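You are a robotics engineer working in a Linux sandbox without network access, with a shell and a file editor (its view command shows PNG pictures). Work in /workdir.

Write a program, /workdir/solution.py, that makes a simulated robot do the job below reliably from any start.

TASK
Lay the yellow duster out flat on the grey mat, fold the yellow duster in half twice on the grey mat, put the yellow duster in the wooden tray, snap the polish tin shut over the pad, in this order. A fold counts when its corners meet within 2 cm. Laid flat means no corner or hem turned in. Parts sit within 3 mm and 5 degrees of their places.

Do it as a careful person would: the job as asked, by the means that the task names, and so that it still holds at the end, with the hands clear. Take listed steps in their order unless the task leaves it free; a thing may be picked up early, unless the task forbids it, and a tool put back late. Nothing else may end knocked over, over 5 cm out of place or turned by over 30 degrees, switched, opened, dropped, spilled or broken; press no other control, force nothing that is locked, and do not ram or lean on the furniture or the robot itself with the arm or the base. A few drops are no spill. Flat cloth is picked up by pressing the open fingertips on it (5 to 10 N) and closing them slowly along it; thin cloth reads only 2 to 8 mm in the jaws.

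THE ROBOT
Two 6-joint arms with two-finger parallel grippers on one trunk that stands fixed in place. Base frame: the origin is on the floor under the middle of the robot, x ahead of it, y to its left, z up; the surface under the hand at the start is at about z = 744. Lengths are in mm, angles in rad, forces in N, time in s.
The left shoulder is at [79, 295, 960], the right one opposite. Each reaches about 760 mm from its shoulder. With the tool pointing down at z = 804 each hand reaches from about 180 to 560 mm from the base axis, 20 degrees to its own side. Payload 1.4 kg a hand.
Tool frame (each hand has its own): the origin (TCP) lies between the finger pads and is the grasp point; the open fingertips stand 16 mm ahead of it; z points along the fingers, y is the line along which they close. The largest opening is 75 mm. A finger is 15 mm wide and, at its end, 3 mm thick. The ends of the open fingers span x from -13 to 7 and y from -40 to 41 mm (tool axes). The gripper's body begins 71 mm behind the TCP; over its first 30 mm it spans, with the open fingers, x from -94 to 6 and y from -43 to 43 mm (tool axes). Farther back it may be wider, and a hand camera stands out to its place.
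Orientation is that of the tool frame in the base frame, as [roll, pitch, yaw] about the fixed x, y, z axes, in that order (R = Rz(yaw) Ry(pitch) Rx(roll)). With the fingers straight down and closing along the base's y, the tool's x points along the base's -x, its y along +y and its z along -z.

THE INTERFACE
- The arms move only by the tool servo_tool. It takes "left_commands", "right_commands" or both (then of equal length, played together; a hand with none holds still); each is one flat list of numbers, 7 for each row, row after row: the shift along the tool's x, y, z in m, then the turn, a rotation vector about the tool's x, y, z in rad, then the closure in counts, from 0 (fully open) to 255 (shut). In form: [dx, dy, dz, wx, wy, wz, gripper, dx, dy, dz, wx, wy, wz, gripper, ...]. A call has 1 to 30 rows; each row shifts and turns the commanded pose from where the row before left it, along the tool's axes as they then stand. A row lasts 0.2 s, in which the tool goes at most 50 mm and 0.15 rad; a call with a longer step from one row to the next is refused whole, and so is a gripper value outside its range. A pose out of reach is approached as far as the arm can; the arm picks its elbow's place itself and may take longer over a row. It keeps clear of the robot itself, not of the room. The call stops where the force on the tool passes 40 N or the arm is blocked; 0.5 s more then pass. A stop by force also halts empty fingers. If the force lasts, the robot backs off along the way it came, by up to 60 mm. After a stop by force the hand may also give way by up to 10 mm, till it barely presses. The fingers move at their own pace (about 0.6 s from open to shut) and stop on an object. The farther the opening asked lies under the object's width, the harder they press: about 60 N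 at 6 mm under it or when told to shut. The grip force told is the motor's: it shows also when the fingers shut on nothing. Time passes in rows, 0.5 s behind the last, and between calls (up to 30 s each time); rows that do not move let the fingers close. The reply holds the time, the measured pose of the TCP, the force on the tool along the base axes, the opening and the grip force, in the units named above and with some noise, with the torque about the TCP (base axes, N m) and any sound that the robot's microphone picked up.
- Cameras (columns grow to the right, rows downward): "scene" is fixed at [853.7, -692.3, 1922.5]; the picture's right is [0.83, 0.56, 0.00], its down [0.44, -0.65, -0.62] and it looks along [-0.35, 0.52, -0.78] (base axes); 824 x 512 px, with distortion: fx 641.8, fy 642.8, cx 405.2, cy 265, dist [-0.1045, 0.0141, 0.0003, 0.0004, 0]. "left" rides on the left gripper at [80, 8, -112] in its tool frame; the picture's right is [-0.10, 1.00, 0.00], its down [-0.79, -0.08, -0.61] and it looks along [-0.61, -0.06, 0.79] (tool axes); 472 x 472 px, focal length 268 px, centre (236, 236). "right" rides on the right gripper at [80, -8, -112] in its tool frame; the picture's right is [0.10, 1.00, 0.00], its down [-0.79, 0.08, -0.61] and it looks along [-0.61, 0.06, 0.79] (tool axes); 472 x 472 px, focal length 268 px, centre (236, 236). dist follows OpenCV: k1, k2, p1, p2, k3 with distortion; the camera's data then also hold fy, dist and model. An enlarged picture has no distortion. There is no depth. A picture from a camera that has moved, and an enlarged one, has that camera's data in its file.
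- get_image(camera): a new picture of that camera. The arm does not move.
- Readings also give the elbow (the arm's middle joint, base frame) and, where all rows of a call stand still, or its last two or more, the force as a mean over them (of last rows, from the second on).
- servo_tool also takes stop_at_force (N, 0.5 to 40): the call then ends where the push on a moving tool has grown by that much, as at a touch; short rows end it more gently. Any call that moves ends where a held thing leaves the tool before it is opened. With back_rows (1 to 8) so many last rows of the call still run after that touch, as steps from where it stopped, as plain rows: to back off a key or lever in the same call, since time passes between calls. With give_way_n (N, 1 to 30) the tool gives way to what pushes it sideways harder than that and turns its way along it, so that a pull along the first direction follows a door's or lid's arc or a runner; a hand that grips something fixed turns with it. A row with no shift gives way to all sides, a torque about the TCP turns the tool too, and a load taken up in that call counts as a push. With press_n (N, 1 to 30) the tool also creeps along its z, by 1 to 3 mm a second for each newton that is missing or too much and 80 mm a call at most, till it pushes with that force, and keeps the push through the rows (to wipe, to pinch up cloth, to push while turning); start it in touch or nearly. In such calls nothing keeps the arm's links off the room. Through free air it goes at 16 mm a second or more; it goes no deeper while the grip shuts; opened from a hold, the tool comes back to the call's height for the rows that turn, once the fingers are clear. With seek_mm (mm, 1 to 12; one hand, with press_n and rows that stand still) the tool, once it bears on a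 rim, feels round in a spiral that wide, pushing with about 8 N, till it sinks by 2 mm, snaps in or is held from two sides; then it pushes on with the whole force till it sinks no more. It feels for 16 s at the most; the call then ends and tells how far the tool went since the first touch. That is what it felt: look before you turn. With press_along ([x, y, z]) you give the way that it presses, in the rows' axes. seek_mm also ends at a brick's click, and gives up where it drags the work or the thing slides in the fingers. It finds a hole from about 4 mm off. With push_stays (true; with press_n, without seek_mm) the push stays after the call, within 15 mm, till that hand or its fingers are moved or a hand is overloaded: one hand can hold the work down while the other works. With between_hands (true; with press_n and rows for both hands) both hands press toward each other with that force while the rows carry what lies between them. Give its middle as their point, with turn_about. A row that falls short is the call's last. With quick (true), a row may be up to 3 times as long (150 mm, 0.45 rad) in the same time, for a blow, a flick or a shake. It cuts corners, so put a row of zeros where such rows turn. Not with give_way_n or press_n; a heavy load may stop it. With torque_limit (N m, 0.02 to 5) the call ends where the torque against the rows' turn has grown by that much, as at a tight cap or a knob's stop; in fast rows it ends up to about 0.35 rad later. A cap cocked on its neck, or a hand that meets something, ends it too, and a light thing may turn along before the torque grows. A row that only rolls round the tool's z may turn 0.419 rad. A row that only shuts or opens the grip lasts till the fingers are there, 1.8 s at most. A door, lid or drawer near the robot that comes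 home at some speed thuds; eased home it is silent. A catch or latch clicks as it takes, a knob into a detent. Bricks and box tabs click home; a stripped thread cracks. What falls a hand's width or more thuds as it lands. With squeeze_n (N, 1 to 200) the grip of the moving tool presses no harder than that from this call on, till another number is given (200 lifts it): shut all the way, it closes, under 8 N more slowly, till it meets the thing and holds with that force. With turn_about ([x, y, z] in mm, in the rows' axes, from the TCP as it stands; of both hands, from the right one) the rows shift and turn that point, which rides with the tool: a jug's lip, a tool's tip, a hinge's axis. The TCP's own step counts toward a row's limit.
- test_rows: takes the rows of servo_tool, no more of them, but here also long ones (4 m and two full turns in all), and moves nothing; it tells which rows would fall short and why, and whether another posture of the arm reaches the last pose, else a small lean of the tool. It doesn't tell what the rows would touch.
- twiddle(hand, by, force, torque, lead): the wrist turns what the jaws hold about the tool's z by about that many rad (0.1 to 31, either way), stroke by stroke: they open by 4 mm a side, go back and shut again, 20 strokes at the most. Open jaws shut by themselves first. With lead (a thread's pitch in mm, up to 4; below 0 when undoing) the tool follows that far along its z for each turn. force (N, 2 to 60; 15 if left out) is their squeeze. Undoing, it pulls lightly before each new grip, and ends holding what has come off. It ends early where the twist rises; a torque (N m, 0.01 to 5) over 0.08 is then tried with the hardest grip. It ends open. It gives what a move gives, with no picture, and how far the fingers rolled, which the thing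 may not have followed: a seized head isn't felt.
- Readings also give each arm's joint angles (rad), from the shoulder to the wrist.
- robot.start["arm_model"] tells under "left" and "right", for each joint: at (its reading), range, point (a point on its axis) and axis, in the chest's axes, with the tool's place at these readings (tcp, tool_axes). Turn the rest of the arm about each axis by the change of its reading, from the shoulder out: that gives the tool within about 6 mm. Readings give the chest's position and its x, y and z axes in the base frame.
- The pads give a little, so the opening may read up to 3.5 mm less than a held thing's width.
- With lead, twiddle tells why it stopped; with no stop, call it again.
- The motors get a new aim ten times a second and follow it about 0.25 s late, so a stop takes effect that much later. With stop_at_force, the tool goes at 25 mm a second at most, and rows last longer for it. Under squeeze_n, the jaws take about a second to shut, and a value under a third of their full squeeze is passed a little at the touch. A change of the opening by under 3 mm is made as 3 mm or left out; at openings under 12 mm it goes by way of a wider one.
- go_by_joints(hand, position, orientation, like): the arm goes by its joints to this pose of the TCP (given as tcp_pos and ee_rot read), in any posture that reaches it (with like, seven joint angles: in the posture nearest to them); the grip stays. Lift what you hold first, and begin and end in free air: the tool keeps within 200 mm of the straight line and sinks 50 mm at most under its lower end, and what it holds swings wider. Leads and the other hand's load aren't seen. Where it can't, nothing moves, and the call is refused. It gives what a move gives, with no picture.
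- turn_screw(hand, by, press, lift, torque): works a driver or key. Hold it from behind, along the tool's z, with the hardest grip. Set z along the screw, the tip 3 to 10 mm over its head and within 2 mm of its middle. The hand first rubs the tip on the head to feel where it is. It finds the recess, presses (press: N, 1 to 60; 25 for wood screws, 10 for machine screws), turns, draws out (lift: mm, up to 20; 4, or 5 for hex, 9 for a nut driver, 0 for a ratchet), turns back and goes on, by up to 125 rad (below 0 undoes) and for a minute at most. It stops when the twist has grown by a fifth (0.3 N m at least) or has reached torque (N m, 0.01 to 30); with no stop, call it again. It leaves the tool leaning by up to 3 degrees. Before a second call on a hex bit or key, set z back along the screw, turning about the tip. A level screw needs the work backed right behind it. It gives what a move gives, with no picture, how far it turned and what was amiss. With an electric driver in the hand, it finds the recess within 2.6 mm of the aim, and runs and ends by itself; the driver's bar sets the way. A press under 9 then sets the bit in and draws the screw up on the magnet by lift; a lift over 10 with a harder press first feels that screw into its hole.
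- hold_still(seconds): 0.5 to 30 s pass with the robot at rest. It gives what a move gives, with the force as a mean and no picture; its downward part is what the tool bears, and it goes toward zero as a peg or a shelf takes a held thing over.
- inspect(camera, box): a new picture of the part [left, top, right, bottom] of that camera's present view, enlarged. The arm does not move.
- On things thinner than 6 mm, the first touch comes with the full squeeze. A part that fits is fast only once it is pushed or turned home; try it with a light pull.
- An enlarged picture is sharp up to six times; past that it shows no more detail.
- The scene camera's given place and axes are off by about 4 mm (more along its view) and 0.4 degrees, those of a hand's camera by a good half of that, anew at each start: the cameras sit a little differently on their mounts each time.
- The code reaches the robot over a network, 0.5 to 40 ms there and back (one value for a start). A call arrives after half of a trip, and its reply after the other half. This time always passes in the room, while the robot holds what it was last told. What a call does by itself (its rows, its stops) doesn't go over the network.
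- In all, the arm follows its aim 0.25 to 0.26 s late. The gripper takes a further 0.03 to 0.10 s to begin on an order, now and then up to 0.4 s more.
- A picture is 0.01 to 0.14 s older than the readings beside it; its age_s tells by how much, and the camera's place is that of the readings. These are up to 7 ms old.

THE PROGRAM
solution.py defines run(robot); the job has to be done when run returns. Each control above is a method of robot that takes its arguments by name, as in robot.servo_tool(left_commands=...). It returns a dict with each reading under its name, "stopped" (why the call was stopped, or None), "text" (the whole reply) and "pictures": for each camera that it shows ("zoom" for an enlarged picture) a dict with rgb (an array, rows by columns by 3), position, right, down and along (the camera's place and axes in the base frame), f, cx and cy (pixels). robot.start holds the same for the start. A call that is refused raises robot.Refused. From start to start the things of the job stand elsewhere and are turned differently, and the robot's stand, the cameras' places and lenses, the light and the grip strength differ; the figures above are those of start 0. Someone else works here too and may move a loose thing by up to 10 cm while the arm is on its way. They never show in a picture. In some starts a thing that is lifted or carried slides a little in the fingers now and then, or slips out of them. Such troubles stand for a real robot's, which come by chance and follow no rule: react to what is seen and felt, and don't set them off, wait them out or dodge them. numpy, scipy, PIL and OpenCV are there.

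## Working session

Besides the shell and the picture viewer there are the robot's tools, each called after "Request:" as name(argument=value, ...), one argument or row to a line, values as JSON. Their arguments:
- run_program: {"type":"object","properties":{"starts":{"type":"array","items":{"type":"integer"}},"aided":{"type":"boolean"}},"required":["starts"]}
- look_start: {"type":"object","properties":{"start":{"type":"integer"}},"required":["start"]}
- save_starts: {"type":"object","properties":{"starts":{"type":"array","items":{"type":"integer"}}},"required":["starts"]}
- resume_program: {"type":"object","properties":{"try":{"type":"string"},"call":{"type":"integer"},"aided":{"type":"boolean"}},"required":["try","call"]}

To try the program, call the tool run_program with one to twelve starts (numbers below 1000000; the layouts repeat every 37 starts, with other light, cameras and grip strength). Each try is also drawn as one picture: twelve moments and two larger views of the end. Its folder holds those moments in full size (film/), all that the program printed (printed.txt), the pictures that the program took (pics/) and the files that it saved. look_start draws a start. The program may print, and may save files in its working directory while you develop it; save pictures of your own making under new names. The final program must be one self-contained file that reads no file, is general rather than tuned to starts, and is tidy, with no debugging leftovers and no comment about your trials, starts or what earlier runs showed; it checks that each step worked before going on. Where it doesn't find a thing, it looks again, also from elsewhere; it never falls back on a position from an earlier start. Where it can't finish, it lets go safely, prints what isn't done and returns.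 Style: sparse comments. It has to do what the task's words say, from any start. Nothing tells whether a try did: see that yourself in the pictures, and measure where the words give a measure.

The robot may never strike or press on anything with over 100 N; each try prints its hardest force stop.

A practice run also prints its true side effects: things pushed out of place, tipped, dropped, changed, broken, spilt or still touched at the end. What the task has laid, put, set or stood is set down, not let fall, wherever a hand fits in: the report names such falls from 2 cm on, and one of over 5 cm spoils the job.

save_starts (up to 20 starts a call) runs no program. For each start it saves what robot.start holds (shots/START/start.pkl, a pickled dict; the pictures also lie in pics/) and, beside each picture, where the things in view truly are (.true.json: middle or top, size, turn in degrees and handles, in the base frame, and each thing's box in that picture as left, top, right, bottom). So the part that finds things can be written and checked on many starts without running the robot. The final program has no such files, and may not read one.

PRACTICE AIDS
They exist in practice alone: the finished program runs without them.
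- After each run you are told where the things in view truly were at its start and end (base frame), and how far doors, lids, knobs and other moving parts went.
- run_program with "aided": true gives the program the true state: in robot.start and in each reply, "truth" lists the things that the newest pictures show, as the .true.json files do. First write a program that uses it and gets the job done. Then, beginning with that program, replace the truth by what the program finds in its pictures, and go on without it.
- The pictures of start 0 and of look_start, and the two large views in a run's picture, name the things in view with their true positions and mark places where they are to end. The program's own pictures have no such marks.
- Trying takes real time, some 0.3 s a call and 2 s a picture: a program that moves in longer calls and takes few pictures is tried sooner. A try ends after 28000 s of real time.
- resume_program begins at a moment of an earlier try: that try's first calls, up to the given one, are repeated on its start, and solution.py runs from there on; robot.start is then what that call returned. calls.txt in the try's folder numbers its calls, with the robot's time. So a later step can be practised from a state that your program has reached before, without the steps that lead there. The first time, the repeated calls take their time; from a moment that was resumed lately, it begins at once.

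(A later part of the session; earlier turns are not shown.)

```bash
cd /workdir && ls && wc -l src/* && cat src/00_geometry* && cat dev/ed.py
```

```text
__pycache__
dev
log.txt
pics
runs
shots
solution.py
src
src_048
src_050
src_051
src_052
src_062
src_071
src_075
src_078
src_079
start0
view
   170 src/00_geometry.py
   188 src/10_camera.py
   202 src/20_rig.py
   215 src/30_outline.py
   121 src/40_bench.py
   272 src/50_hands.py
   622 src/60_duster.py
   233 src/70_tin.py
    46 src/80_run.py
  2069 total
"""Lay out, fold and stow the duster, then snap the polish tin shut over its pad.

Lengths are in mm. A pose is (tip, R): the point between the fingertips and the tool's axes.
"""
import contextlib
import itertools

import cv2
import numpy as np
from scipy.ndimage import gaussian_filter, gaussian_filter1d, map_coordinates
from scipy.optimize import least_squares
from scipy.spatial.transform import Rotation

LEFT, RIGHT = HANDS = ('left', 'right')
SCENE = 'scene'
TABLE_Z, MAT_Z = 740.0, 744.0
MAT_HALF = np.array([240.0, 250.0])
SIDE = 348.0
ARM_BASE = {LEFT: np.array([60.0, 300.0, 960.0]), RIGHT: np.array([60.0, -300.0, 960.0])}
TIP = np.array([0.0, 0.0, 16.0])
UP = np.array([0.0, 0.0, 1.0])
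FULL_GAP = 75.0


class Setback(Exception):
    """A step did not work; it may be tried again."""


class DeadEnd(Exception):
    """Further tries are of no use."""


def tried(times, step, recover):
    """Runs a step until it works."""
    for left in reversed(range(times)):
        try:
            return step()
        except Setback as setback:
            note('SETBACK', setback)
            print(f'Setback: {setback}.')
            recover()
            if not left:
                raise


# ---------------------------------------------------------------- geometry

def vec(*values):
    return np.array(values, float)


def at(point, z):
    return vec(point[0], point[1], z)


def norm(v):
    return float(np.linalg.norm(v))


def unit(v):
    return v / (norm(v) + 1e-9)


def heading(v):
    return float(np.arctan2(v[1], v[0]))


def toward(angle):
    return vec(np.cos(angle), np.sin(angle))


def across(v):
    return vec(-v[1], v[0])


def wrap(angle, period=2 * np.pi):
    return (angle + period / 2) % period - period / 2


def turn(rotvec):
    return cv2.Rodrigues(np.asarray(rotvec, float))[0]


def turn_between(R0, R1):
    return Rotation.from_matrix(R0.T @ R1).as_rotvec()


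def tool(azimuth, tilt=0.0):
    """Fingers down, leaning toward the azimuth and closing across it."""
    return turn([0, 0, azimuth]) @ turn([0, np.pi - tilt, 0])


def bearing(hand, point):
    return heading(point[:2] - ARM_BASE[hand][:2])


def attitude(hand, tip, R):
    """R as a lean (a level rotation vector) and an azimuth within half a turn of the arm's bearing."""
    lean = unit(np.cross(-UP, R[:, 2])) * np.arccos(np.clip(-R[2, 2], -1, 1))
    ahead = bearing(hand, tip)
    return vec(lean[0], lean[1], ahead + wrap(heading(-turn(-lean) @ R[:, 0]) - ahead))


def from_attitude(angles):
    return turn(at(angles, 0)) @ tool(angles[2])


def posture(hand, tip, R):
    """A point on each joint's axis, the axes, and the margin to the arm's limits."""
    upper, fore, link = 264.0, 252.2, 74.0
    wrist = tip - R @ (TIP + [44, 0, 166.3])
    swing = bearing(hand, wrist)
    plane = turn([0, 0, swing])
    out, hinge = plane[:, 0], plane[:, 1]
    M = plane.T @ R
    pitch = np.arctan2(M[0, 2], M[2, 2]) % (2 * np.pi)
    yaw, roll = np.arcsin(np.clip(-M[1, 2], -1, 1)), np.arctan2(M[1, 0], M[1, 1])
    shoulder = ARM_BASE[hand] + 20 * out
    knuckle = wrist - link * (np.sin(pitch) * out + np.cos(pitch) * UP)
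    span = knuckle - shoulder
    bend = np.arccos(np.clip((span @ span - upper ** 2 - fore ** 2) / (2 * upper * fore), -1, 1))
    lift = np.arctan2(span @ out, span[2]) - np.arctan2(fore * np.sin(bend), upper + fore * np.cos(bend))
    elbow = shoulder + upper * (np.sin(lift) * out + np.cos(lift) * UP)
    bend += 0.2402
    margin = min((upper + fore - 4 - norm(span)) / 200, 2.06 - lift, lift + 1.536, 3.054 - bend,
                 1.536 - abs(pitch - lift - bend), 1.536 - abs(yaw), 2.06 - abs(roll), 1.45 - abs(swing),
                 (norm((wrist - shoulder)[:2]) - 70) / 100)
    points = [ARM_BASE[hand], shoulder, elbow, knuckle, wrist, wrist]
    axes = [UP, hinge, hinge, hinge, np.cos(pitch) * out - np.sin(pitch) * UP, R[:, 2]]
    return points, axes, margin


def balls(hand, tip, R):
    """Centres and radii of balls that hold the hand and the forearm."""
    elbow, knuckle = posture(hand, tip, R)[0][2:4]
    parts = np.array([(-5, 0, -35, 32), (-44, 0, -120, 68), (65, 0, -130, 42), (-44, 0, -180, 52)], float)
    arm = [knuckle + share * (elbow - knuckle) for share in (0, 0.25, 0.5, 0.75, 1)]
    return np.vstack([tip + parts[:, :3] @ R.T, arm]), np.r_[parts[:, 3], [52] * len(arm)]


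def clearance(poses):
    """The room between the two arms."""
    (left, left_radii), (right, right_radii) = (balls(hand, *poses[hand][:2]) for hand in HANDS)
    return (np.linalg.norm(left[:, None] - right, axis=2) - left_radii[:, None] - right_radii).min()


def with_offsets(hand, tip, R, offsets):
    """The pose that results from turning each joint by its offset."""
    points, axes, _ = posture(hand, tip, R)
    for point, axis, offset in reversed(list(zip(points, axes, offsets))):
        step = turn(axis * offset)
        tip, R = point + step @ (tip - point), step @ R
    return tip, R


class Frame:
    """A place and a turn on the table."""

    def __init__(self, origin, yaw):
        self.origin, self.yaw = np.array(origin[:2], float), float(yaw)
        self.x = toward(yaw)
        self.y = across(self.x)

    def world(self, local):
        return self.origin + np.asarray(local, float) @ np.array([self.x, self.y])

    def local(self, world):
        return (np.asarray(world, float)[..., :2] - self.origin) @ np.array([self.x, self.y]).T


def sub(f,a,b):
    s=open(f).read(); assert s.count(a)==1,(f,a,s.count(a)); open(f,'w').write(s.replace(a,b))
def between(f,a,b,new):
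    s=open(f).read(); i=s.index(a); j=s.index(b,i+len(a)); open(f,'w').write(s[:i]+new+s[j:])
G,C,R,O,B,H,D,T,J=['/workdir/src/'+n+'.py' for n in '00_geometry 10_camera 20_rig 30_outline 40_bench 50_hands 60_duster 70_tin 80_run'.split()]
```

```bash
cd /workdir && cat src/50_hands*
```

```text
# ---------------------------------------------------------------- pinching and carrying cloth

HEM_INSET, HEM_BITE = 10.0, 51.0
SIDEWAYS = {LEFT: 1, RIGHT: -1}


class Pinch:
    """Where the inner fingertip bears, the way to the outer one and the gap between them.

    The inner fingertip stays in its place as they close, unless the pinch is even.
    """

    def __init__(self, inner, out, gap, even=False, play=0.45, facing=None, thickness=0, gentle=False):
        self.out, self.gap, self.play, self.facing = out, gap, play, facing
        self.thickness, self.gentle = thickness, gentle
        self.centre = inner + out * gap / 2
        self.slide = 0 if even else gap / 2


def tip_pinch(tip, other=None, inside=True):
    """A corner is pinched across the hem that leads to the other point, well inside so that its tip is not creased."""
    if tip.quality < 0.55 or not inside:
        return Pinch(tip.point + 38 * tip.inward, -tip.inward, 44)
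    if other is None:
        return Pinch(tip.point + 52 * tip.inward, -tip.inward, 42)
    sign = 1 if across(tip.inward) @ (other - tip.point) > 0 else -1
    along, back = (toward(heading(tip.inward) + way * sign * tip.angle / 2) for way in (1, -1))
    return Pinch(tip.point + 12 * along + 47 * back, -back, 38, play=0.3)


def hem_pinch(corner, along, back, facing):
    """A pinch across the hem that runs along from a corner, with both fingertips on the cloth."""
    return Pinch(corner + HEM_INSET * along + HEM_BITE * back, -back, 42, play=0.15, facing=facing)


def even_pinch(centre, out, facing=None, gap=40):
    return Pinch(centre - out * gap / 2, out, gap, even=True, facing=facing)


class Hands:
    """The two hands at work on cloth."""

    def __init__(self, bench):
        self.bench, self.rig = bench, bench.rig
        self.outer, self.bite = {}, {}
        self.force = 12

    def pose_for(self, hand, pinch, near=None):
        """A pose with both fingertips on the mat, or None."""
        rig, tip = self.rig, at(pinch.centre, MAT_Z)
        square = heading(pinch.out) + np.pi / 2
        near = next(azimuth for azimuth in (near, pinch.facing, bearing(hand, tip) / 2) if azimuth is not None)

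        def cost(flip, swing, tilt):
            return 1.5 * abs(swing) + abs(tilt - 0.05) + 0.5 * abs(wrap(square + flip + swing - near))

        options = itertools.product((0, np.pi), np.linspace(-pinch.play, pinch.play, 7), np.arange(-0.5, 0.66, 0.05))
        for flip, swing, tilt in sorted(options, key=lambda option: cost(*option)):
            R = tool(square + flip + swing, tilt)
            if rig.reaches(hand, tip, R) and rig.reaches(hand, tip + 60 * UP, R, 0.02) and self.bench.clears(tip, R):
                return tip + at(toward(square + flip + swing), 0) * np.clip(40 * tilt - 3, -8, 4), R
        return None

    def poses_for(self, pinches):
        """A pose for each hand's pinch, or None if the hands cannot take them together."""
        poses = {hand: self.pose_for(hand, pinch) for hand, pinch in pinches.items()}
        return poses if all(poses.values()) and (len(poses) < 2 or clearance(poses) > 55) else None

    def hover(self, poses, height):
        self.rig.go({hand: [(tip + max(height, 130) * UP, R, OPEN), (tip + height * UP, R, OPEN)]
                     for hand, (tip, R) in poses.items()}, rest=1)

    def holds(self, hand):
        return self.rig.grip[hand] > 250 and self.rig.gap(hand) > 1.0

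    def uneven(self, hand, about=np.zeros(3)):
        """From -1 to 1, which fingertip bears the load."""
        rig = self.rig
        R, force = rig.pose(hand)[1], rig.force(hand)
        torque = 1000 * rig.torque(hand) - np.cross(R @ about, force)
        return torque @ R[:, 0] / max(force[2], 6) / (rig.gap(hand) / 2 + 3)

    def level(self, hand, force=8):
        """Rocks the hand until both fingertips bear alike."""
        last = 0
        for _ in range(5):
            R, uneven = self.rig.pose(hand)[1], self.uneven(hand)
            note('   uneven', float(uneven), 'slope', float(57.3 * R[2, 1]), 'outer', float(-self.outer[hand] * uneven), float(-57.3 * self.outer[hand] * R[2, 1]))
            if abs(uneven) < 0.5:
                return
            crossed = last * uneven < 0
            rock = np.sign(uneven) * (0.011 if crossed else 0.022)
            self.bench.press(hand, (None, R @ turn([rock, 0, 0]), None), rows=2, force=force)
            if crossed:
                return
            last = uneven

    def sloped(self, hand, R, thickness, gap):
        """R, rocked so that the outer fingertip is on the mat while the inner one is on the cloth."""
        return R @ turn([self.outer[hand] * np.clip(thickness / (gap + 3), -0.2, 0.2), 0, 0])

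    def gather(self, hand, thickness):
        """Closes in steps, rocking and moving the hand so that the inner fingertip pins the layers and stays put."""
        rig = self.rig
        (start, R), wide, out, lead = rig.pose(hand), rig.gap(hand), self.outward(hand), 3.0
        R = self.sloped(hand, R, -thickness, wide)
        for gap in (*np.linspace(wide, 13, 4)[1:], 0):
            lag = (wide - max(gap, 4)) / 2 + (rig.tip(hand) - start) @ out
            turned = self.sloped(hand, R, thickness, (gap + rig.gap(hand)) / 2)
            self.bench.press(hand, [(rig.tip(hand) - lead * out, turned, None),
                                    (rig.tip(hand) - (lead + lag) * out, None, closure(gap))], rows=2, force=self.force)
            lag = (wide - rig.gap(hand)) / 2 + (rig.tip(hand) - start) @ out
            uneven = self.uneven(hand, TIP)
            note('   gather', rig.gap(hand), 'lead', float(lead), 'lag', float(lag), 'slope', float(-57.3 * self.outer[hand] * rig.pose(hand)[1][2, 1]), 'outer', float(-self.outer[hand] * uneven))
            R = R @ turn([0.012 * np.clip(uneven - 0.2 * self.outer[hand], -1, 1), 0, 0])
            lead = np.clip(lead + 0.5 * lag, 0, 6)

    def alight(self, hand, pinch, pose):
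        """Sets the open fingertips down."""
        tip, R = pose
        self.outer[hand], self.bite[hand] = np.sign(R[:2, 1] @ pinch.out), pinch.gap
        for height in (30, 6):
            goal = tip + height * UP, self.sloped(hand, R, pinch.thickness, pinch.gap), closure(pinch.gap)
            self.rig.move({hand: goal}, step=30)
        self.bench.touch(hand, self.force if pinch.thickness else 8)

    def nip(self, hand, pinch, pose):
        """Presses the open fingertips on the cloth and closes them along it."""
        rig = self.rig
        tip, R = pose #dev
        self.alight(hand, pinch, pose)
        err = rig.tip(hand) - tip #dev
        self.level(hand, self.force if pinch.thickness else 8)
        if pinch.thickness:
            self.gather(hand, pinch.thickness)
        else:
            self.bench.press(hand, (rig.tip(hand) - self.outward(hand) * pinch.slide, None, SHUT), rows=7)
        for _ in range(2):
            if rig.grip[hand] < SHUT:
                self.bench.press(hand, (None, None, SHUT), rows=3)
        if rig.grip[hand] < SHUT or rig.gap(hand) > 4:
            rig.move({hand: (None, None, SHUT)})
        note('NIP', hand, '=>', rig.gap(hand), 'at', tip[:2], 'err', err, 'att', attitude(hand, tip, R) * 57.3)
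        return self.holds(hand)

    def peck(self, hand, pinch, pose):
        """Takes a bulging crease without dragging the top layer toward it."""
        self.alight(hand, pinch, pose)
        start, out = self.rig.tip(hand), self.outward(hand)
        for gap, relief in ((pinch.gap, 4), (20, 0), (10, 0), (0, 0)):
            goal = at(start - ((pinch.gap - gap) / 2 + 3) * out, self.rig.tip(hand)[2] + relief)
            self.rig.move({hand: (goal, None, closure(gap))}, rows=3)
            note('   peck', self.rig.gap(hand), float((pinch.gap - self.rig.gap(hand)) / 2 + (self.rig.tip(hand) - start) @ out), self.rig.force(hand))
        self.rig.move({hand: (None, None, SHUT)})
        note('NIP', hand, 'peck =>', self.rig.gap(hand), measure())
        return self.holds(hand)

    def clamp(self, hand, tip, R, out):
        """Comes down over a standing edge and shuts on its faces; tells how thick it is."""
        rig = self.rig
        self.outer[hand] = np.sign(R[:2, 1] @ out)
        rig.go({hand: [(tip - back * R[:, 2], R, None) for back in (110, 70)]})
        rig.go({hand: (tip, R, None)}, step=25)
        rig.settle({hand: (tip, R, None)})
        peek(rig, hand, 'down', half=150)
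        rig.move({hand: (None, None, SHUT)}, rows=6, squeeze_n=15)
        thickness = rig.gap(hand)
        rig.move({hand: (None, None, SHUT)}, squeeze_n=200)
        return thickness

    def grasp(self, hand, aim):
        """From the hover, pinches where aim(attempt) sees fit, until the cloth is caught."""
        rig = self.rig
        hover = rig.pose(hand)
        for attempt in range(3):
            pinch = aim(attempt)
            pose = self.pose_for(hand, pinch, attitude(hand, *hover)[2])
            if pose is None:
                break
            if (self.peck if pinch.gentle else self.nip)(hand, pinch, pose):
                return
            rig.move({hand: [(rig.tip(hand) + 20 * UP, None, None), (*hover, OPEN)]}, rest=1)
        raise Setback('the fingers do not catch the duster')

    def lift(self, hands, height):
        self.rig.go({hand: (at(self.rig.tip(hand), MAT_Z + height), None, None) for hand in hands})
        self.confirm(hands)

    def confirm(self, hands):
        if not all(map(self.holds, hands)):
            raise Setback('the duster slipped out of the fingers')

    def span(self):
        return norm(self.rig.tip(LEFT) - self.rig.tip(RIGHT))

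    def stretch(self, most, step=26):
        """Draws the hands apart until the cloth is taut; tells their distance."""
        rig = self.rig
        for _ in range(16):
            self.confirm(HANDS)
            apart = unit(rig.tip(RIGHT) - rig.tip(LEFT))
            pull = (rig.force(LEFT) - rig.force(RIGHT)) @ apart / 2
            if pull > 3 or self.span() > most:
                break
            size = step if pull < 1.5 else step / 2
            rig.move({hand: (rig.tip(hand) + share * size * apart, None, None)
                      for hand, share in zip(HANDS, (-0.35, 0.65))})
        note('stretch', self.span(), float(pull))
        return self.span() - min(3 * max(pull, 0), 14)

    def carry(self, stance, stops, **options):
        """Takes the hands through (x, y, height) in the work frame; stance holds each one's (offset, R)."""
        work = self.bench.work
        self.rig.go({hand: [(at(work.world(vec(x, y) + offset), MAT_Z + height), R, None) for x, y, height in stops]
                     for hand, (offset, R) in stance.items()}, **options)
        self.confirm(stance)

    def outward(self, hand):
        return at(unit(self.rig.pose(hand)[1][:2, 1]), 0) * self.outer[hand]

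    def withdraw(self, hands):
        rig = self.rig
        rig.move({hand: (rig.tip(hand) - 80 * rig.pose(hand)[1][:, 2], None, None) for hand in hands})

    def let_go(self, hands, gap=36, shift=0):
        """Opens just above the table; with a shift, the outer fingertip gives way to the cloth."""
        rig = self.rig
        rig.move({hand: (rig.tip(hand) + shift * self.outward(hand), None, closure(gap)) for hand in hands}, rows=3)
        self.withdraw(hands)

    def smooth_out(self, hands, even=False):
        """Opens while pressing, so that the outer fingertips, or all of them, draw the pinched ridge flat."""
        rig = self.rig
        for _ in range(4):
            heights = {hand: rig.tip(hand)[2] for hand in hands}
            rig.move({hand: STAY for hand in hands}, rows=4, press_n=9)
            if all(heights[hand] - rig.tip(hand)[2] < 1.5 for hand in hands):
                break
        apart = unit(rig.tip(LEFT) - rig.tip(RIGHT))
        shifts = {hand: (self.bite[hand] / 2 + 19) * self.outward(hand) + 8 * SIDEWAYS[hand] * apart for hand in hands}
        rig.move({hand: (rig.tip(hand) + shifts[hand] * (not even), None, closure(self.bite[hand] + 4)) for hand in hands},
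                 rows=7, press_n=6)
        self.withdraw(hands)

    def stroke(self, hand, pinch, pose, way, shift):
        """Sets the fingertips down, and opens them by that way while the hand shifts outward."""
        rig = self.rig
        self.alight(hand, pinch, pose)
        self.level(hand)
        start = rig.tip(hand) #dev
        self.bench.press(hand, (rig.tip(hand) + shift * self.outward(hand), None, closure(pinch.gap + way)), rows=7)
        note('STROKE', hand, float(way), float(shift), float((rig.tip(hand) - start) @ self.outward(hand)), rig.gap(hand), rig.force(hand), float(self.uneven(hand) * self.outer[hand]))
        rig.move({hand: [(rig.tip(hand) + height * UP, None, None) for height in (15, 90)]})

    def give_back(self):
        """Lowers whatever cloth is still held onto the mat, and lets go."""
        rig = self.rig
        holding = [hand for hand in HANDS if self.holds(hand)]
        for hand in set(HANDS) - set(holding):
            rig.move({hand: (None, None, closure(max(rig.gap(hand), 30)))})
            self.bench.park([hand])
        if holding:
            middle = np.mean([rig.tip(hand) for hand in holding], axis=0)
            place = at(self.bench.mat.world(np.clip(self.bench.mat.local(middle), -60, 60)), middle[2])
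            place[0] = np.clip(place[0], 380, 520)
            if middle[2] < MAT_Z + 110 and self.bench.on_mat(middle, 10):
                place = middle
            over = {hand: rig.tip(hand) + place - middle for hand in holding}
            rig.move({hand: [(tip, None, None), (at(tip, MAT_Z + 12), None, None)] for hand, tip in over.items()})
            self.let_go(holding)
```

```bash
cd /workdir && sed -n 1,330p src/60_duster.py
```

```text
# ---------------------------------------------------------------- the duster

FAR_EDGE = 2
PATIENCE = 1500.0
TRAY_SIDE, TRAY_INSIDE, TRAY_RIM = 240.0, 226.0, 770.0
PACK_Z = MAT_Z + 8
MIDDLE_INSET = 15.0
FACING = {LEFT: -np.pi / 2, RIGHT: None}


class Duster:
    """Spreading, folding and stowing the duster. Places are in the work frame, which is square with the mat."""

    def __init__(self, bench):
        self.bench, self.rig, self.hands = bench, bench.rig, Hands(bench)
        self.mat_x, self.mat_y = bench.work.local(bench.mat.origin)
        self.near = self.mat_x - MAT_HALF[0]
        self.front = np.clip(290, self.near + 12, self.near + 110)
        self.middle = np.clip(0, self.mat_y - 58, self.mat_y + 58)
        self.chance, self.folded, self.size = np.random.default_rng(0), False, None

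    def look(self, *cameras, besides=()):
        bench = self.bench
        views = [bench.scene_view() if camera == SCENE else bench.sighted(camera) for camera in cameras]
        outline = Outline(bench.mat, [*besides, *views])
        show(self.bench, outline)
        return outline

    def survey(self, x=150):
        spots = {hand: self.bench.work.world((self.front + x, self.middle + 110 * side)) for hand, side in SIDEWAYS.items()}
        self.rig.go({hand: self.bench.overlook(hand, spot) for hand, spot in spots.items()}, rest=1)
        outline = self.look(SCENE, *HANDS)
        if outline.sure.mean() < 0.97 and outline.area > 0.9 * SIDE ** 2:
            hidden = outline.rim[~outline.sure]
            spots = {hand: max(hidden, key=lambda point: side * point[1]) for hand, side in SIDEWAYS.items()}
            hand = min(HANDS, key=lambda hand: norm(spots[hand] - ARM_BASE[hand][:2]))
            self.bench.park(set(HANDS) - {hand})
            self.rig.go({hand: self.bench.overlook(hand, (spots[hand] + outline.centre) / 2 - [70, 0])}, rest=1)
            outline = self.look(SCENE, hand, besides=outline.views)
        return outline

    def approach(self, poses, outline, height=70):
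        """Hovers over the poses and makes sure that the duster still lies as it did."""
        if not poses:
            raise Setback('the duster is out of reach')
        self.hands.hover(poses, height)
        close = self.look(SCENE, *poses)
        if close.strayed(outline) > 12:
            raise Setback('the duster has been moved')
        return close

    def corners_seen(self, camera, *guesses):
        """These corners as the camera sees them now."""
        seen = self.look(camera)
        return [guess if (corner := seen.corner_near(guess, 18)) is None else corner for guess in guesses]

    def stance(self, span, y):
        """The hands side by side, each turned as the line between them is, as far as its wrist allows."""
        rig, work = self.rig, self.bench.work
        turned = wrap(work.yaw + np.pi / 2 - heading(rig.tip(LEFT) - rig.tip(RIGHT)))
        stance = {}
        for hand, side in SIDEWAYS.items():
            ahead = bearing(hand, work.world((380, y + side * span / 2)))
            azimuth = np.clip(attitude(hand, *rig.pose(hand))[2] + turned, max(ahead, 0) - 1.6, min(ahead, 0) + 1.6)
            stance[hand] = vec(0, side * span / 2), tool(azimuth)
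        return stance

    def square_stance(self, span):
        """The hands side by side, closing across the line between them."""
        rig, yaw = self.rig, self.bench.work.yaw
        return {hand: (vec(0, side * span / 2), tool(yaw + np.pi / 2 * np.sign(wrap(attitude(hand, *rig.pose(hand))[2] - yaw))))
                for hand, side in SIDEWAYS.items()}

    # spreading

    def spread(self):
        """Hangs the duster from its nearest tips and trails it over the mat until a whole hem shows, then lays it out."""
        lays, spans = 0, [0]
        for count in range(40):
            if self.rig.jolts > 3:
                raise DeadEnd('the arms meet with too much resistance')
            if self.rig.state['time_s'] > PATIENCE:
                break
            try:
                outline = self.survey()
                if self.bench.mat.local(outline.centre)[1] > MAT_HALF[1] + 25:
                    self.retrieve(outline)
                    continue
                if self.folded:
                    self.folded = False
                    self.unfold(outline)
                    continue
                note('SURVEY', *flatness(self, outline))
                if lays:
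                    if self.is_dog_eared(outline):
                        lays = 2
                    else:
                        outline = self.smooth_hem(outline)
                        if self.lies_flat(outline):
                            return outline
                tips = [tip for tip in outline.tips() if self.bench.on_mat(tip.point + 15 * tip.inward, (4, 6))]
                hem = self.near_hem(outline, tips) if lays < 2 else None
                lays = lays + 1 if hem else 0
                if hem:
                    self.lay_out(hem, outline)
                    continue
                pair = self.choose_pair(outline, tips, 0.03 * np.clip(count - 4, 0, 8), 1.75 if spans[-1] or not count else 0)
                spans.append(norm(pair[LEFT][0].point - pair[RIGHT][0].point) if pair else 0)
                if len(spans) > 3 and np.ptp(spans[-3:]) < 40 and max(spans[-3:]) < SIDE - 20:
                    spans[-1] = 0
                if spans[-1]:
                    self.take_tips(pair, outline)
                    self.trail()
                else:
                    self.fetch(outline, tips, high=count > 0)
            except Setback as setback:
                note('SETBACK', setback)
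                print(f'Setback: {setback}.')
                self.hands.give_back()
        raise DeadEnd('the duster does not lie flat')

    def leeway(self):
        """The checks keep a safety margin; so many mm of it are given up as the tries go on."""
        return np.interp(self.rig.state['time_s'], (500, 1100), (0, 3))

    def lies_flat(self, outline):
        shape, leeway = Rectangle(outline, self.bench.work), self.leeway()
        return (shape.dent < 14 + 2 * leeway and shape.misfit(SIDE, SIDE) < 13 + leeway
                and self.bench.on_mat(shape.corners, -4))

    def is_dog_eared(self, outline):
        """Whether the duster is open but for a far corner; laying it out by the same hem would not cure that."""
        shape = Rectangle(outline, self.bench.work)
        return outline.area > 0.95 * SIDE ** 2 and any(
            outline.distance(shape.corners[index]) > 17 or self.is_blunt(shape, index) for index in (2, 3))

    def smooth_hem(self, outline):
        """Draws out the pleats along the near hem of a duster that is nearly flat."""
        most = 32
        for _ in range(2):
            shape = Rectangle(outline, self.bench.work)
            middle, along = shape.middle(FAR_EDGE)
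            side, depth = Frame(middle, heading(along)).local(outline.rim).T
            slack = np.where((depth > 270) & (abs(side) < 160) & outline.sure, SIDE - depth, 0)
            if outline.area < 0.92 * SIDE ** 2 or shape.dent > 32 or not 10 < slack.max() < most:
                break
            point, out, way, most = outline.rim[slack.argmax()], across(along), min(slack.max() + 8, 34), slack.max() - 2
            hand, pinch = LEFT if point[1] > -60 else RIGHT, Pinch(point - 48 * out, out, 40, play=0.3)
            pose = self.hands.pose_for(hand, pinch)
            if not pose:
                break
            note('SMOOTH', hand, float(slack.max()), point)
            self.bench.park(set(HANDS) - {hand})
            self.hands.hover({hand: pose}, 60)
            self.hands.stroke(hand, pinch, pose, way, way / 2)
            outline = self.survey()
            note('SURVEY', *flatness(self, outline))
        return outline

    def is_blunt(self, shape, index):
        """Whether the corner is wide just behind its tip."""
        rig, corner, hand = self.rig, shape.corners[index], LEFT if index in (0, 3) else RIGHT
        spots = Grid(Frame(corner, heading(corner - shape.centre)), 36, 0.5).level(MAT_Z + 2)
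        close = rig.look(SCENE, rig.window(rig.scene, spots[::8, ::8].reshape(-1, 3)))
        if not (close.sample(close.hidden, spots[36:-36, 36:-36]) < 0.5).all():
            self.bench.park(set(HANDS) - {hand})
            rig.go({hand: self.bench.overlook(hand, corner, 380)}, rest=1)
            close = rig.look(hand, rig.window(rig.look(hand), spots[::8, ::8].reshape(-1, 3)))
        cloth = largest(close.sample(close.yellow(), spots) > 0.5)
        tip = np.flatnonzero(cloth.sum(0) > 1).max(initial=0)
        width = 0.5 * cloth[:, max(tip - 10, 0):tip + 1].any(1).sum()
        blunted(close, index, corner, width, tip / 2 - 36) #dev
        return width > 24 + 2 * self.leeway()

    def near_hem(self, outline, tips):
        """Each hand's corner, if a whole hem lies straight on the near side."""
        work = self.bench.work
        for left, right in itertools.permutations([tip for tip in tips if tip.angle < 2.2], 2):
            line = right.point - left.point
            hem = Frame(left.point, heading(line))
            along, back = hem.local(outline.rim).T
            front = (along > 20) & (along < norm(line) - 20) & (back < 60)
            if abs(norm(line) - SIDE + 10) < 26 and hem.y @ work.x > 0.8 and front.any() and abs(back[front]).max() < 24:
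                sides = along[(back > 30) & (back < 70)]
                if len(sides) and abs(sides.min()) < 24 and abs(sides.max() - norm(line)) < 24:
                    return {hand: outline.corner(tip.point, np.array([side * hem.x, hem.y]))
                            for tip, (hand, side) in zip((left, right), SIDEWAYS.items())}
        return None

    def take_hem(self, corners, outline, near=True, inset=0):
        """Pinches the top layer's near or far hem at each hand's corner."""
        hands, along = self.hands, unit(corners[RIGHT] - corners[LEFT])
        edges = {hand: np.array([side * along, across(along if near else -along)]) for hand, side in SIDEWAYS.items()}

        def pinch(hand, outline):
            return hem_pinch(outline.corner(corners[hand], edges[hand]) + inset * edges[hand].sum(0), *edges[hand], FACING[hand])

        self.approach(hands.poses_for({hand: pinch(hand, outline) for hand in HANDS}), outline)
        for hand in HANDS:
            hands.grasp(hand, lambda _: pinch(hand, self.look(hand)))
        hands.lift(HANDS, 60)

    def lay_out(self, corners, outline):
        """Flings the duster out by its near corners and draws it onto the mat."""
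        hands, front, y = self.hands, self.front, self.middle
        note('LAY out')
        self.take_hem(corners, outline)
        stance = self.square_stance(SIDE - 2 * HEM_INSET + 13)
        hands.carry(stance, [(500, y, 365)], rest=3)
        snap(self, 'taut')
        fling = ((590, 370), (675, 370), (715, 355), (680, 285), (600, 195), (front + 190, 130))
        hands.carry(stance, [(x, y, height) for x, height in fling], quick=True)
        hands.carry(stance, [(front + HEM_BITE + x, y, height) for x, height in ((26, 50), (-4, 22), (8, 6))], step=40)
        hands.smooth_out(HANDS)

    def choose_pair(self, outline, tips, whim, least):
        """The two tips that most likely are neighbouring corners and that the hands can take together."""
        ahead = outline.rim @ self.bench.work.x

        def worth(tip):
            x = tip.point @ self.bench.work.x
            return tip.quality + min(ahead.max() - x, 220) / 400 + 0.3 * (x < ahead.min() + 25) * (tip.angle < 2.3)

        def merit(left, right):
            return (worth(left) + worth(right) + 0.7 * (left.link(right) + right.link(left))
                    + np.interp(norm(left.point - right.point), (170, 340, 420), (0, 0.3, -0.2)) + self.chance.normal(0, whim))

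        def uncrossed(left, right):
            forward, aside = left.point - right.point
            return np.hypot(forward, aside) > 170 and aside > (60 if forward < 0 else -0.15 * forward)

        pairs = [(merit(*pair), *pair) for pair in itertools.permutations(tips, 2) if uncrossed(*pair)]
        for score, left, right in sorted(pairs, key=lambda pair: -pair[0])[:20]:
            for others in ((right.point, left.point), (None, None)):
                choice = dict(zip(HANDS, zip((left, right), others)))
                if score > least and self.hands.poses_for({hand: tip_pinch(*aim) for hand, aim in choice.items()}):
                    note('LAY pair', round(score, 2), left.point, right.point, 'q', float(left.quality), float(right.quality), 'links', float(left.link(right)), float(right.link(left)), others[0] is not None)
                    return choice
        return None

    def take_tips(self, choice, outline):
        """Pinches each hand's (tip, other point) where a close look shows it."""
        close = self.approach(self.hands.poses_for({hand: tip_pinch(*aim) for hand, aim in choice.items()}), outline)
        for hand, (tip, other) in choice.items():
            def aim(attempt):
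                tips = (self.look(SCENE, hand) if attempt else close).tips()
                seen = min(tips + [tip], key=lambda found: norm(found.point - tip.point) + 25 * (found is tip))
                seen.quality = tip.quality
                pinch = tip_pinch(seen, other, inside=attempt < 2)
                return pinch if self.hands.pose_for(hand, pinch) else tip_pinch(tip, other)

            self.hands.grasp(hand, aim)
        self.hands.lift(choice, 70)

    def trail(self):
        """Hangs the duster from both hands and draws it away over the mat, so that its free corners lie nearest."""
        hands = self.hands
        span = hands.span()
        y = min(self.middle, self.mat_y + 215 - span / 2)
        hands.carry(self.stance(span - 5, y), [(480, y, 380)])
        span = hands.stretch(430)
        snap(self, 'taut')
        y, hem = min(self.middle, self.mat_y + 205 - span / 2), max(self.front + 20, 335)
        stance, stops = self.stance(span, y), np.array([(-75, 385), (-60, 335), (100, 215), (275, 135), (285, 14)])
        hands.carry(stance, [(hem + x, y, height) for x, height in stops])
        outline = self.look(SCENE, *HANDS)
        ahead, aside = self.bench.work.local(outline.rim).T
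        length, over = hem + 285 - ahead.min(), aside[ahead < ahead.min() + 120].max() - self.mat_y - MAT_HALF[1]
        note('TRAILED', float(length), float(over))
        if 20 < length < 210 and outline.sure[ahead.argmin()] or over > 0:
            stops = np.maximum(np.vstack([(240, 330), stops]) * np.clip(length + 70, 180, 350) / 350, [-60, 14])
            hands.carry(stance, [(hem + x, y - np.clip(over + 30, 0, 100), height) for x, height in stops])
        hands.let_go(HANDS)

    def fetch(self, outline, tips, high):
        """Draws the duster across the mat by one tip, to where both hands can get at it."""
        rig, hands, work = self.rig, self.hands, self.bench.work
        goal = work.world((max(self.front, 330) + 130, self.middle - 20))
        way = unit(goal - outline.centre) if norm(goal - outline.centre) > 40 else -work.y
        aims = [(hand, tip) for tip in tips or outline.tips() for hand in HANDS if hands.pose_for(hand, tip_pinch(tip))]
        if not aims:
            raise Setback('the duster is out of reach')
        if high:
            hand, tip = max(aims, key=lambda aim: aim[1].quality + 0.2 * (aim[0] == RIGHT) - aim[1].point[0] / 500
                            + self.chance.normal(0, 0.1))
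        else:
            hand, tip = max(aims, key=lambda aim: aim[1].point @ way + 60 * ((aim[0] == RIGHT) == (way[1] < 0)))
        note('FETCH', hand, high, tip.point)
        self.bench.park(set(HANDS) - {hand})
        self.take_tips({hand: (tip, None)}, outline)
        if high:
            return self.hang(hand)
        end = self.bench.mat.local(rig.tip(hand)[:2] + goal - outline.centre + 80 * way)
        end = self.bench.mat.world(np.clip(end, -190, 190))
        end[0] = np.clip(end[0], 340, 580)
        rig.go({hand: [(at(end, MAT_Z + height), None, None) for height in (70, 12)]})
        hands.let_go([hand])

    def hang(self, hand):
        """Hangs the duster from one hand and trails it across the mat."""
        x, side = max(self.front + 50, 350), -SIDEWAYS[hand]
        stops = [(x + 60, 0, 400), (x, 150, 400), (x + 50, -40, 200), (x + 130, -190, 70), (x + 140, -200, 12)]
        self.hands.carry({hand: (vec(0, 0), tool(0))}, [(x, self.mat_y + side * y, height) for x, y, height in stops])
        self.hands.let_go([hand])

    def unfold(self, outline):
        """Opens a fold that went wrong, by its top layer."""
        shape = Rectangle(outline, self.bench.work)
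        note('UNFOLD', shape.lengths, float(shape.dent))
        if shape.width > SIDE - 30 and shape.dent < 40:
            self.take_hem({LEFT: shape.corners[3], RIGHT: shape.corners[2]}, outline, near=False, inset=20)
            return self.trail()
        corner = min(outline.rim, key=lambda point: norm(point - shape.corners[2]))
        self.take_top(RIGHT, even_pinch(corner + 50 * unit(outline.centre - corner), shape.inward(2)[1]), outline)
        self.hang(RIGHT)

    def take_top(self, hand, pinch, outline):
        self.bench.park(set(HANDS) - {hand})
        self.approach(self.hands.poses_for({hand: pinch}), outline, 90)
        self.hands.grasp(hand, lambda _: pinch)
        self.hands.lift([hand], 70)

    def retrieve(self, outline):
        """Lifts the duster out of the tray by its top layer and trails it onto the mat."""
        work, tray = self.bench.work, self.find_tray()
        points = outline.points[::7]
        room = np.minimum([outline.distance(point) for point in points], abs(abs(tray.local(points)).max(1) - TRAY_INSIDE / 2))
        spot = min(points[room > min(room.max(), 50) - 5], key=lambda point: point @ (work.y - work.x / 2))
        note('RETRIEVE', spot, float(room.max()))
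        self.take_top(LEFT, even_pinch(spot, work.y), outline)
```

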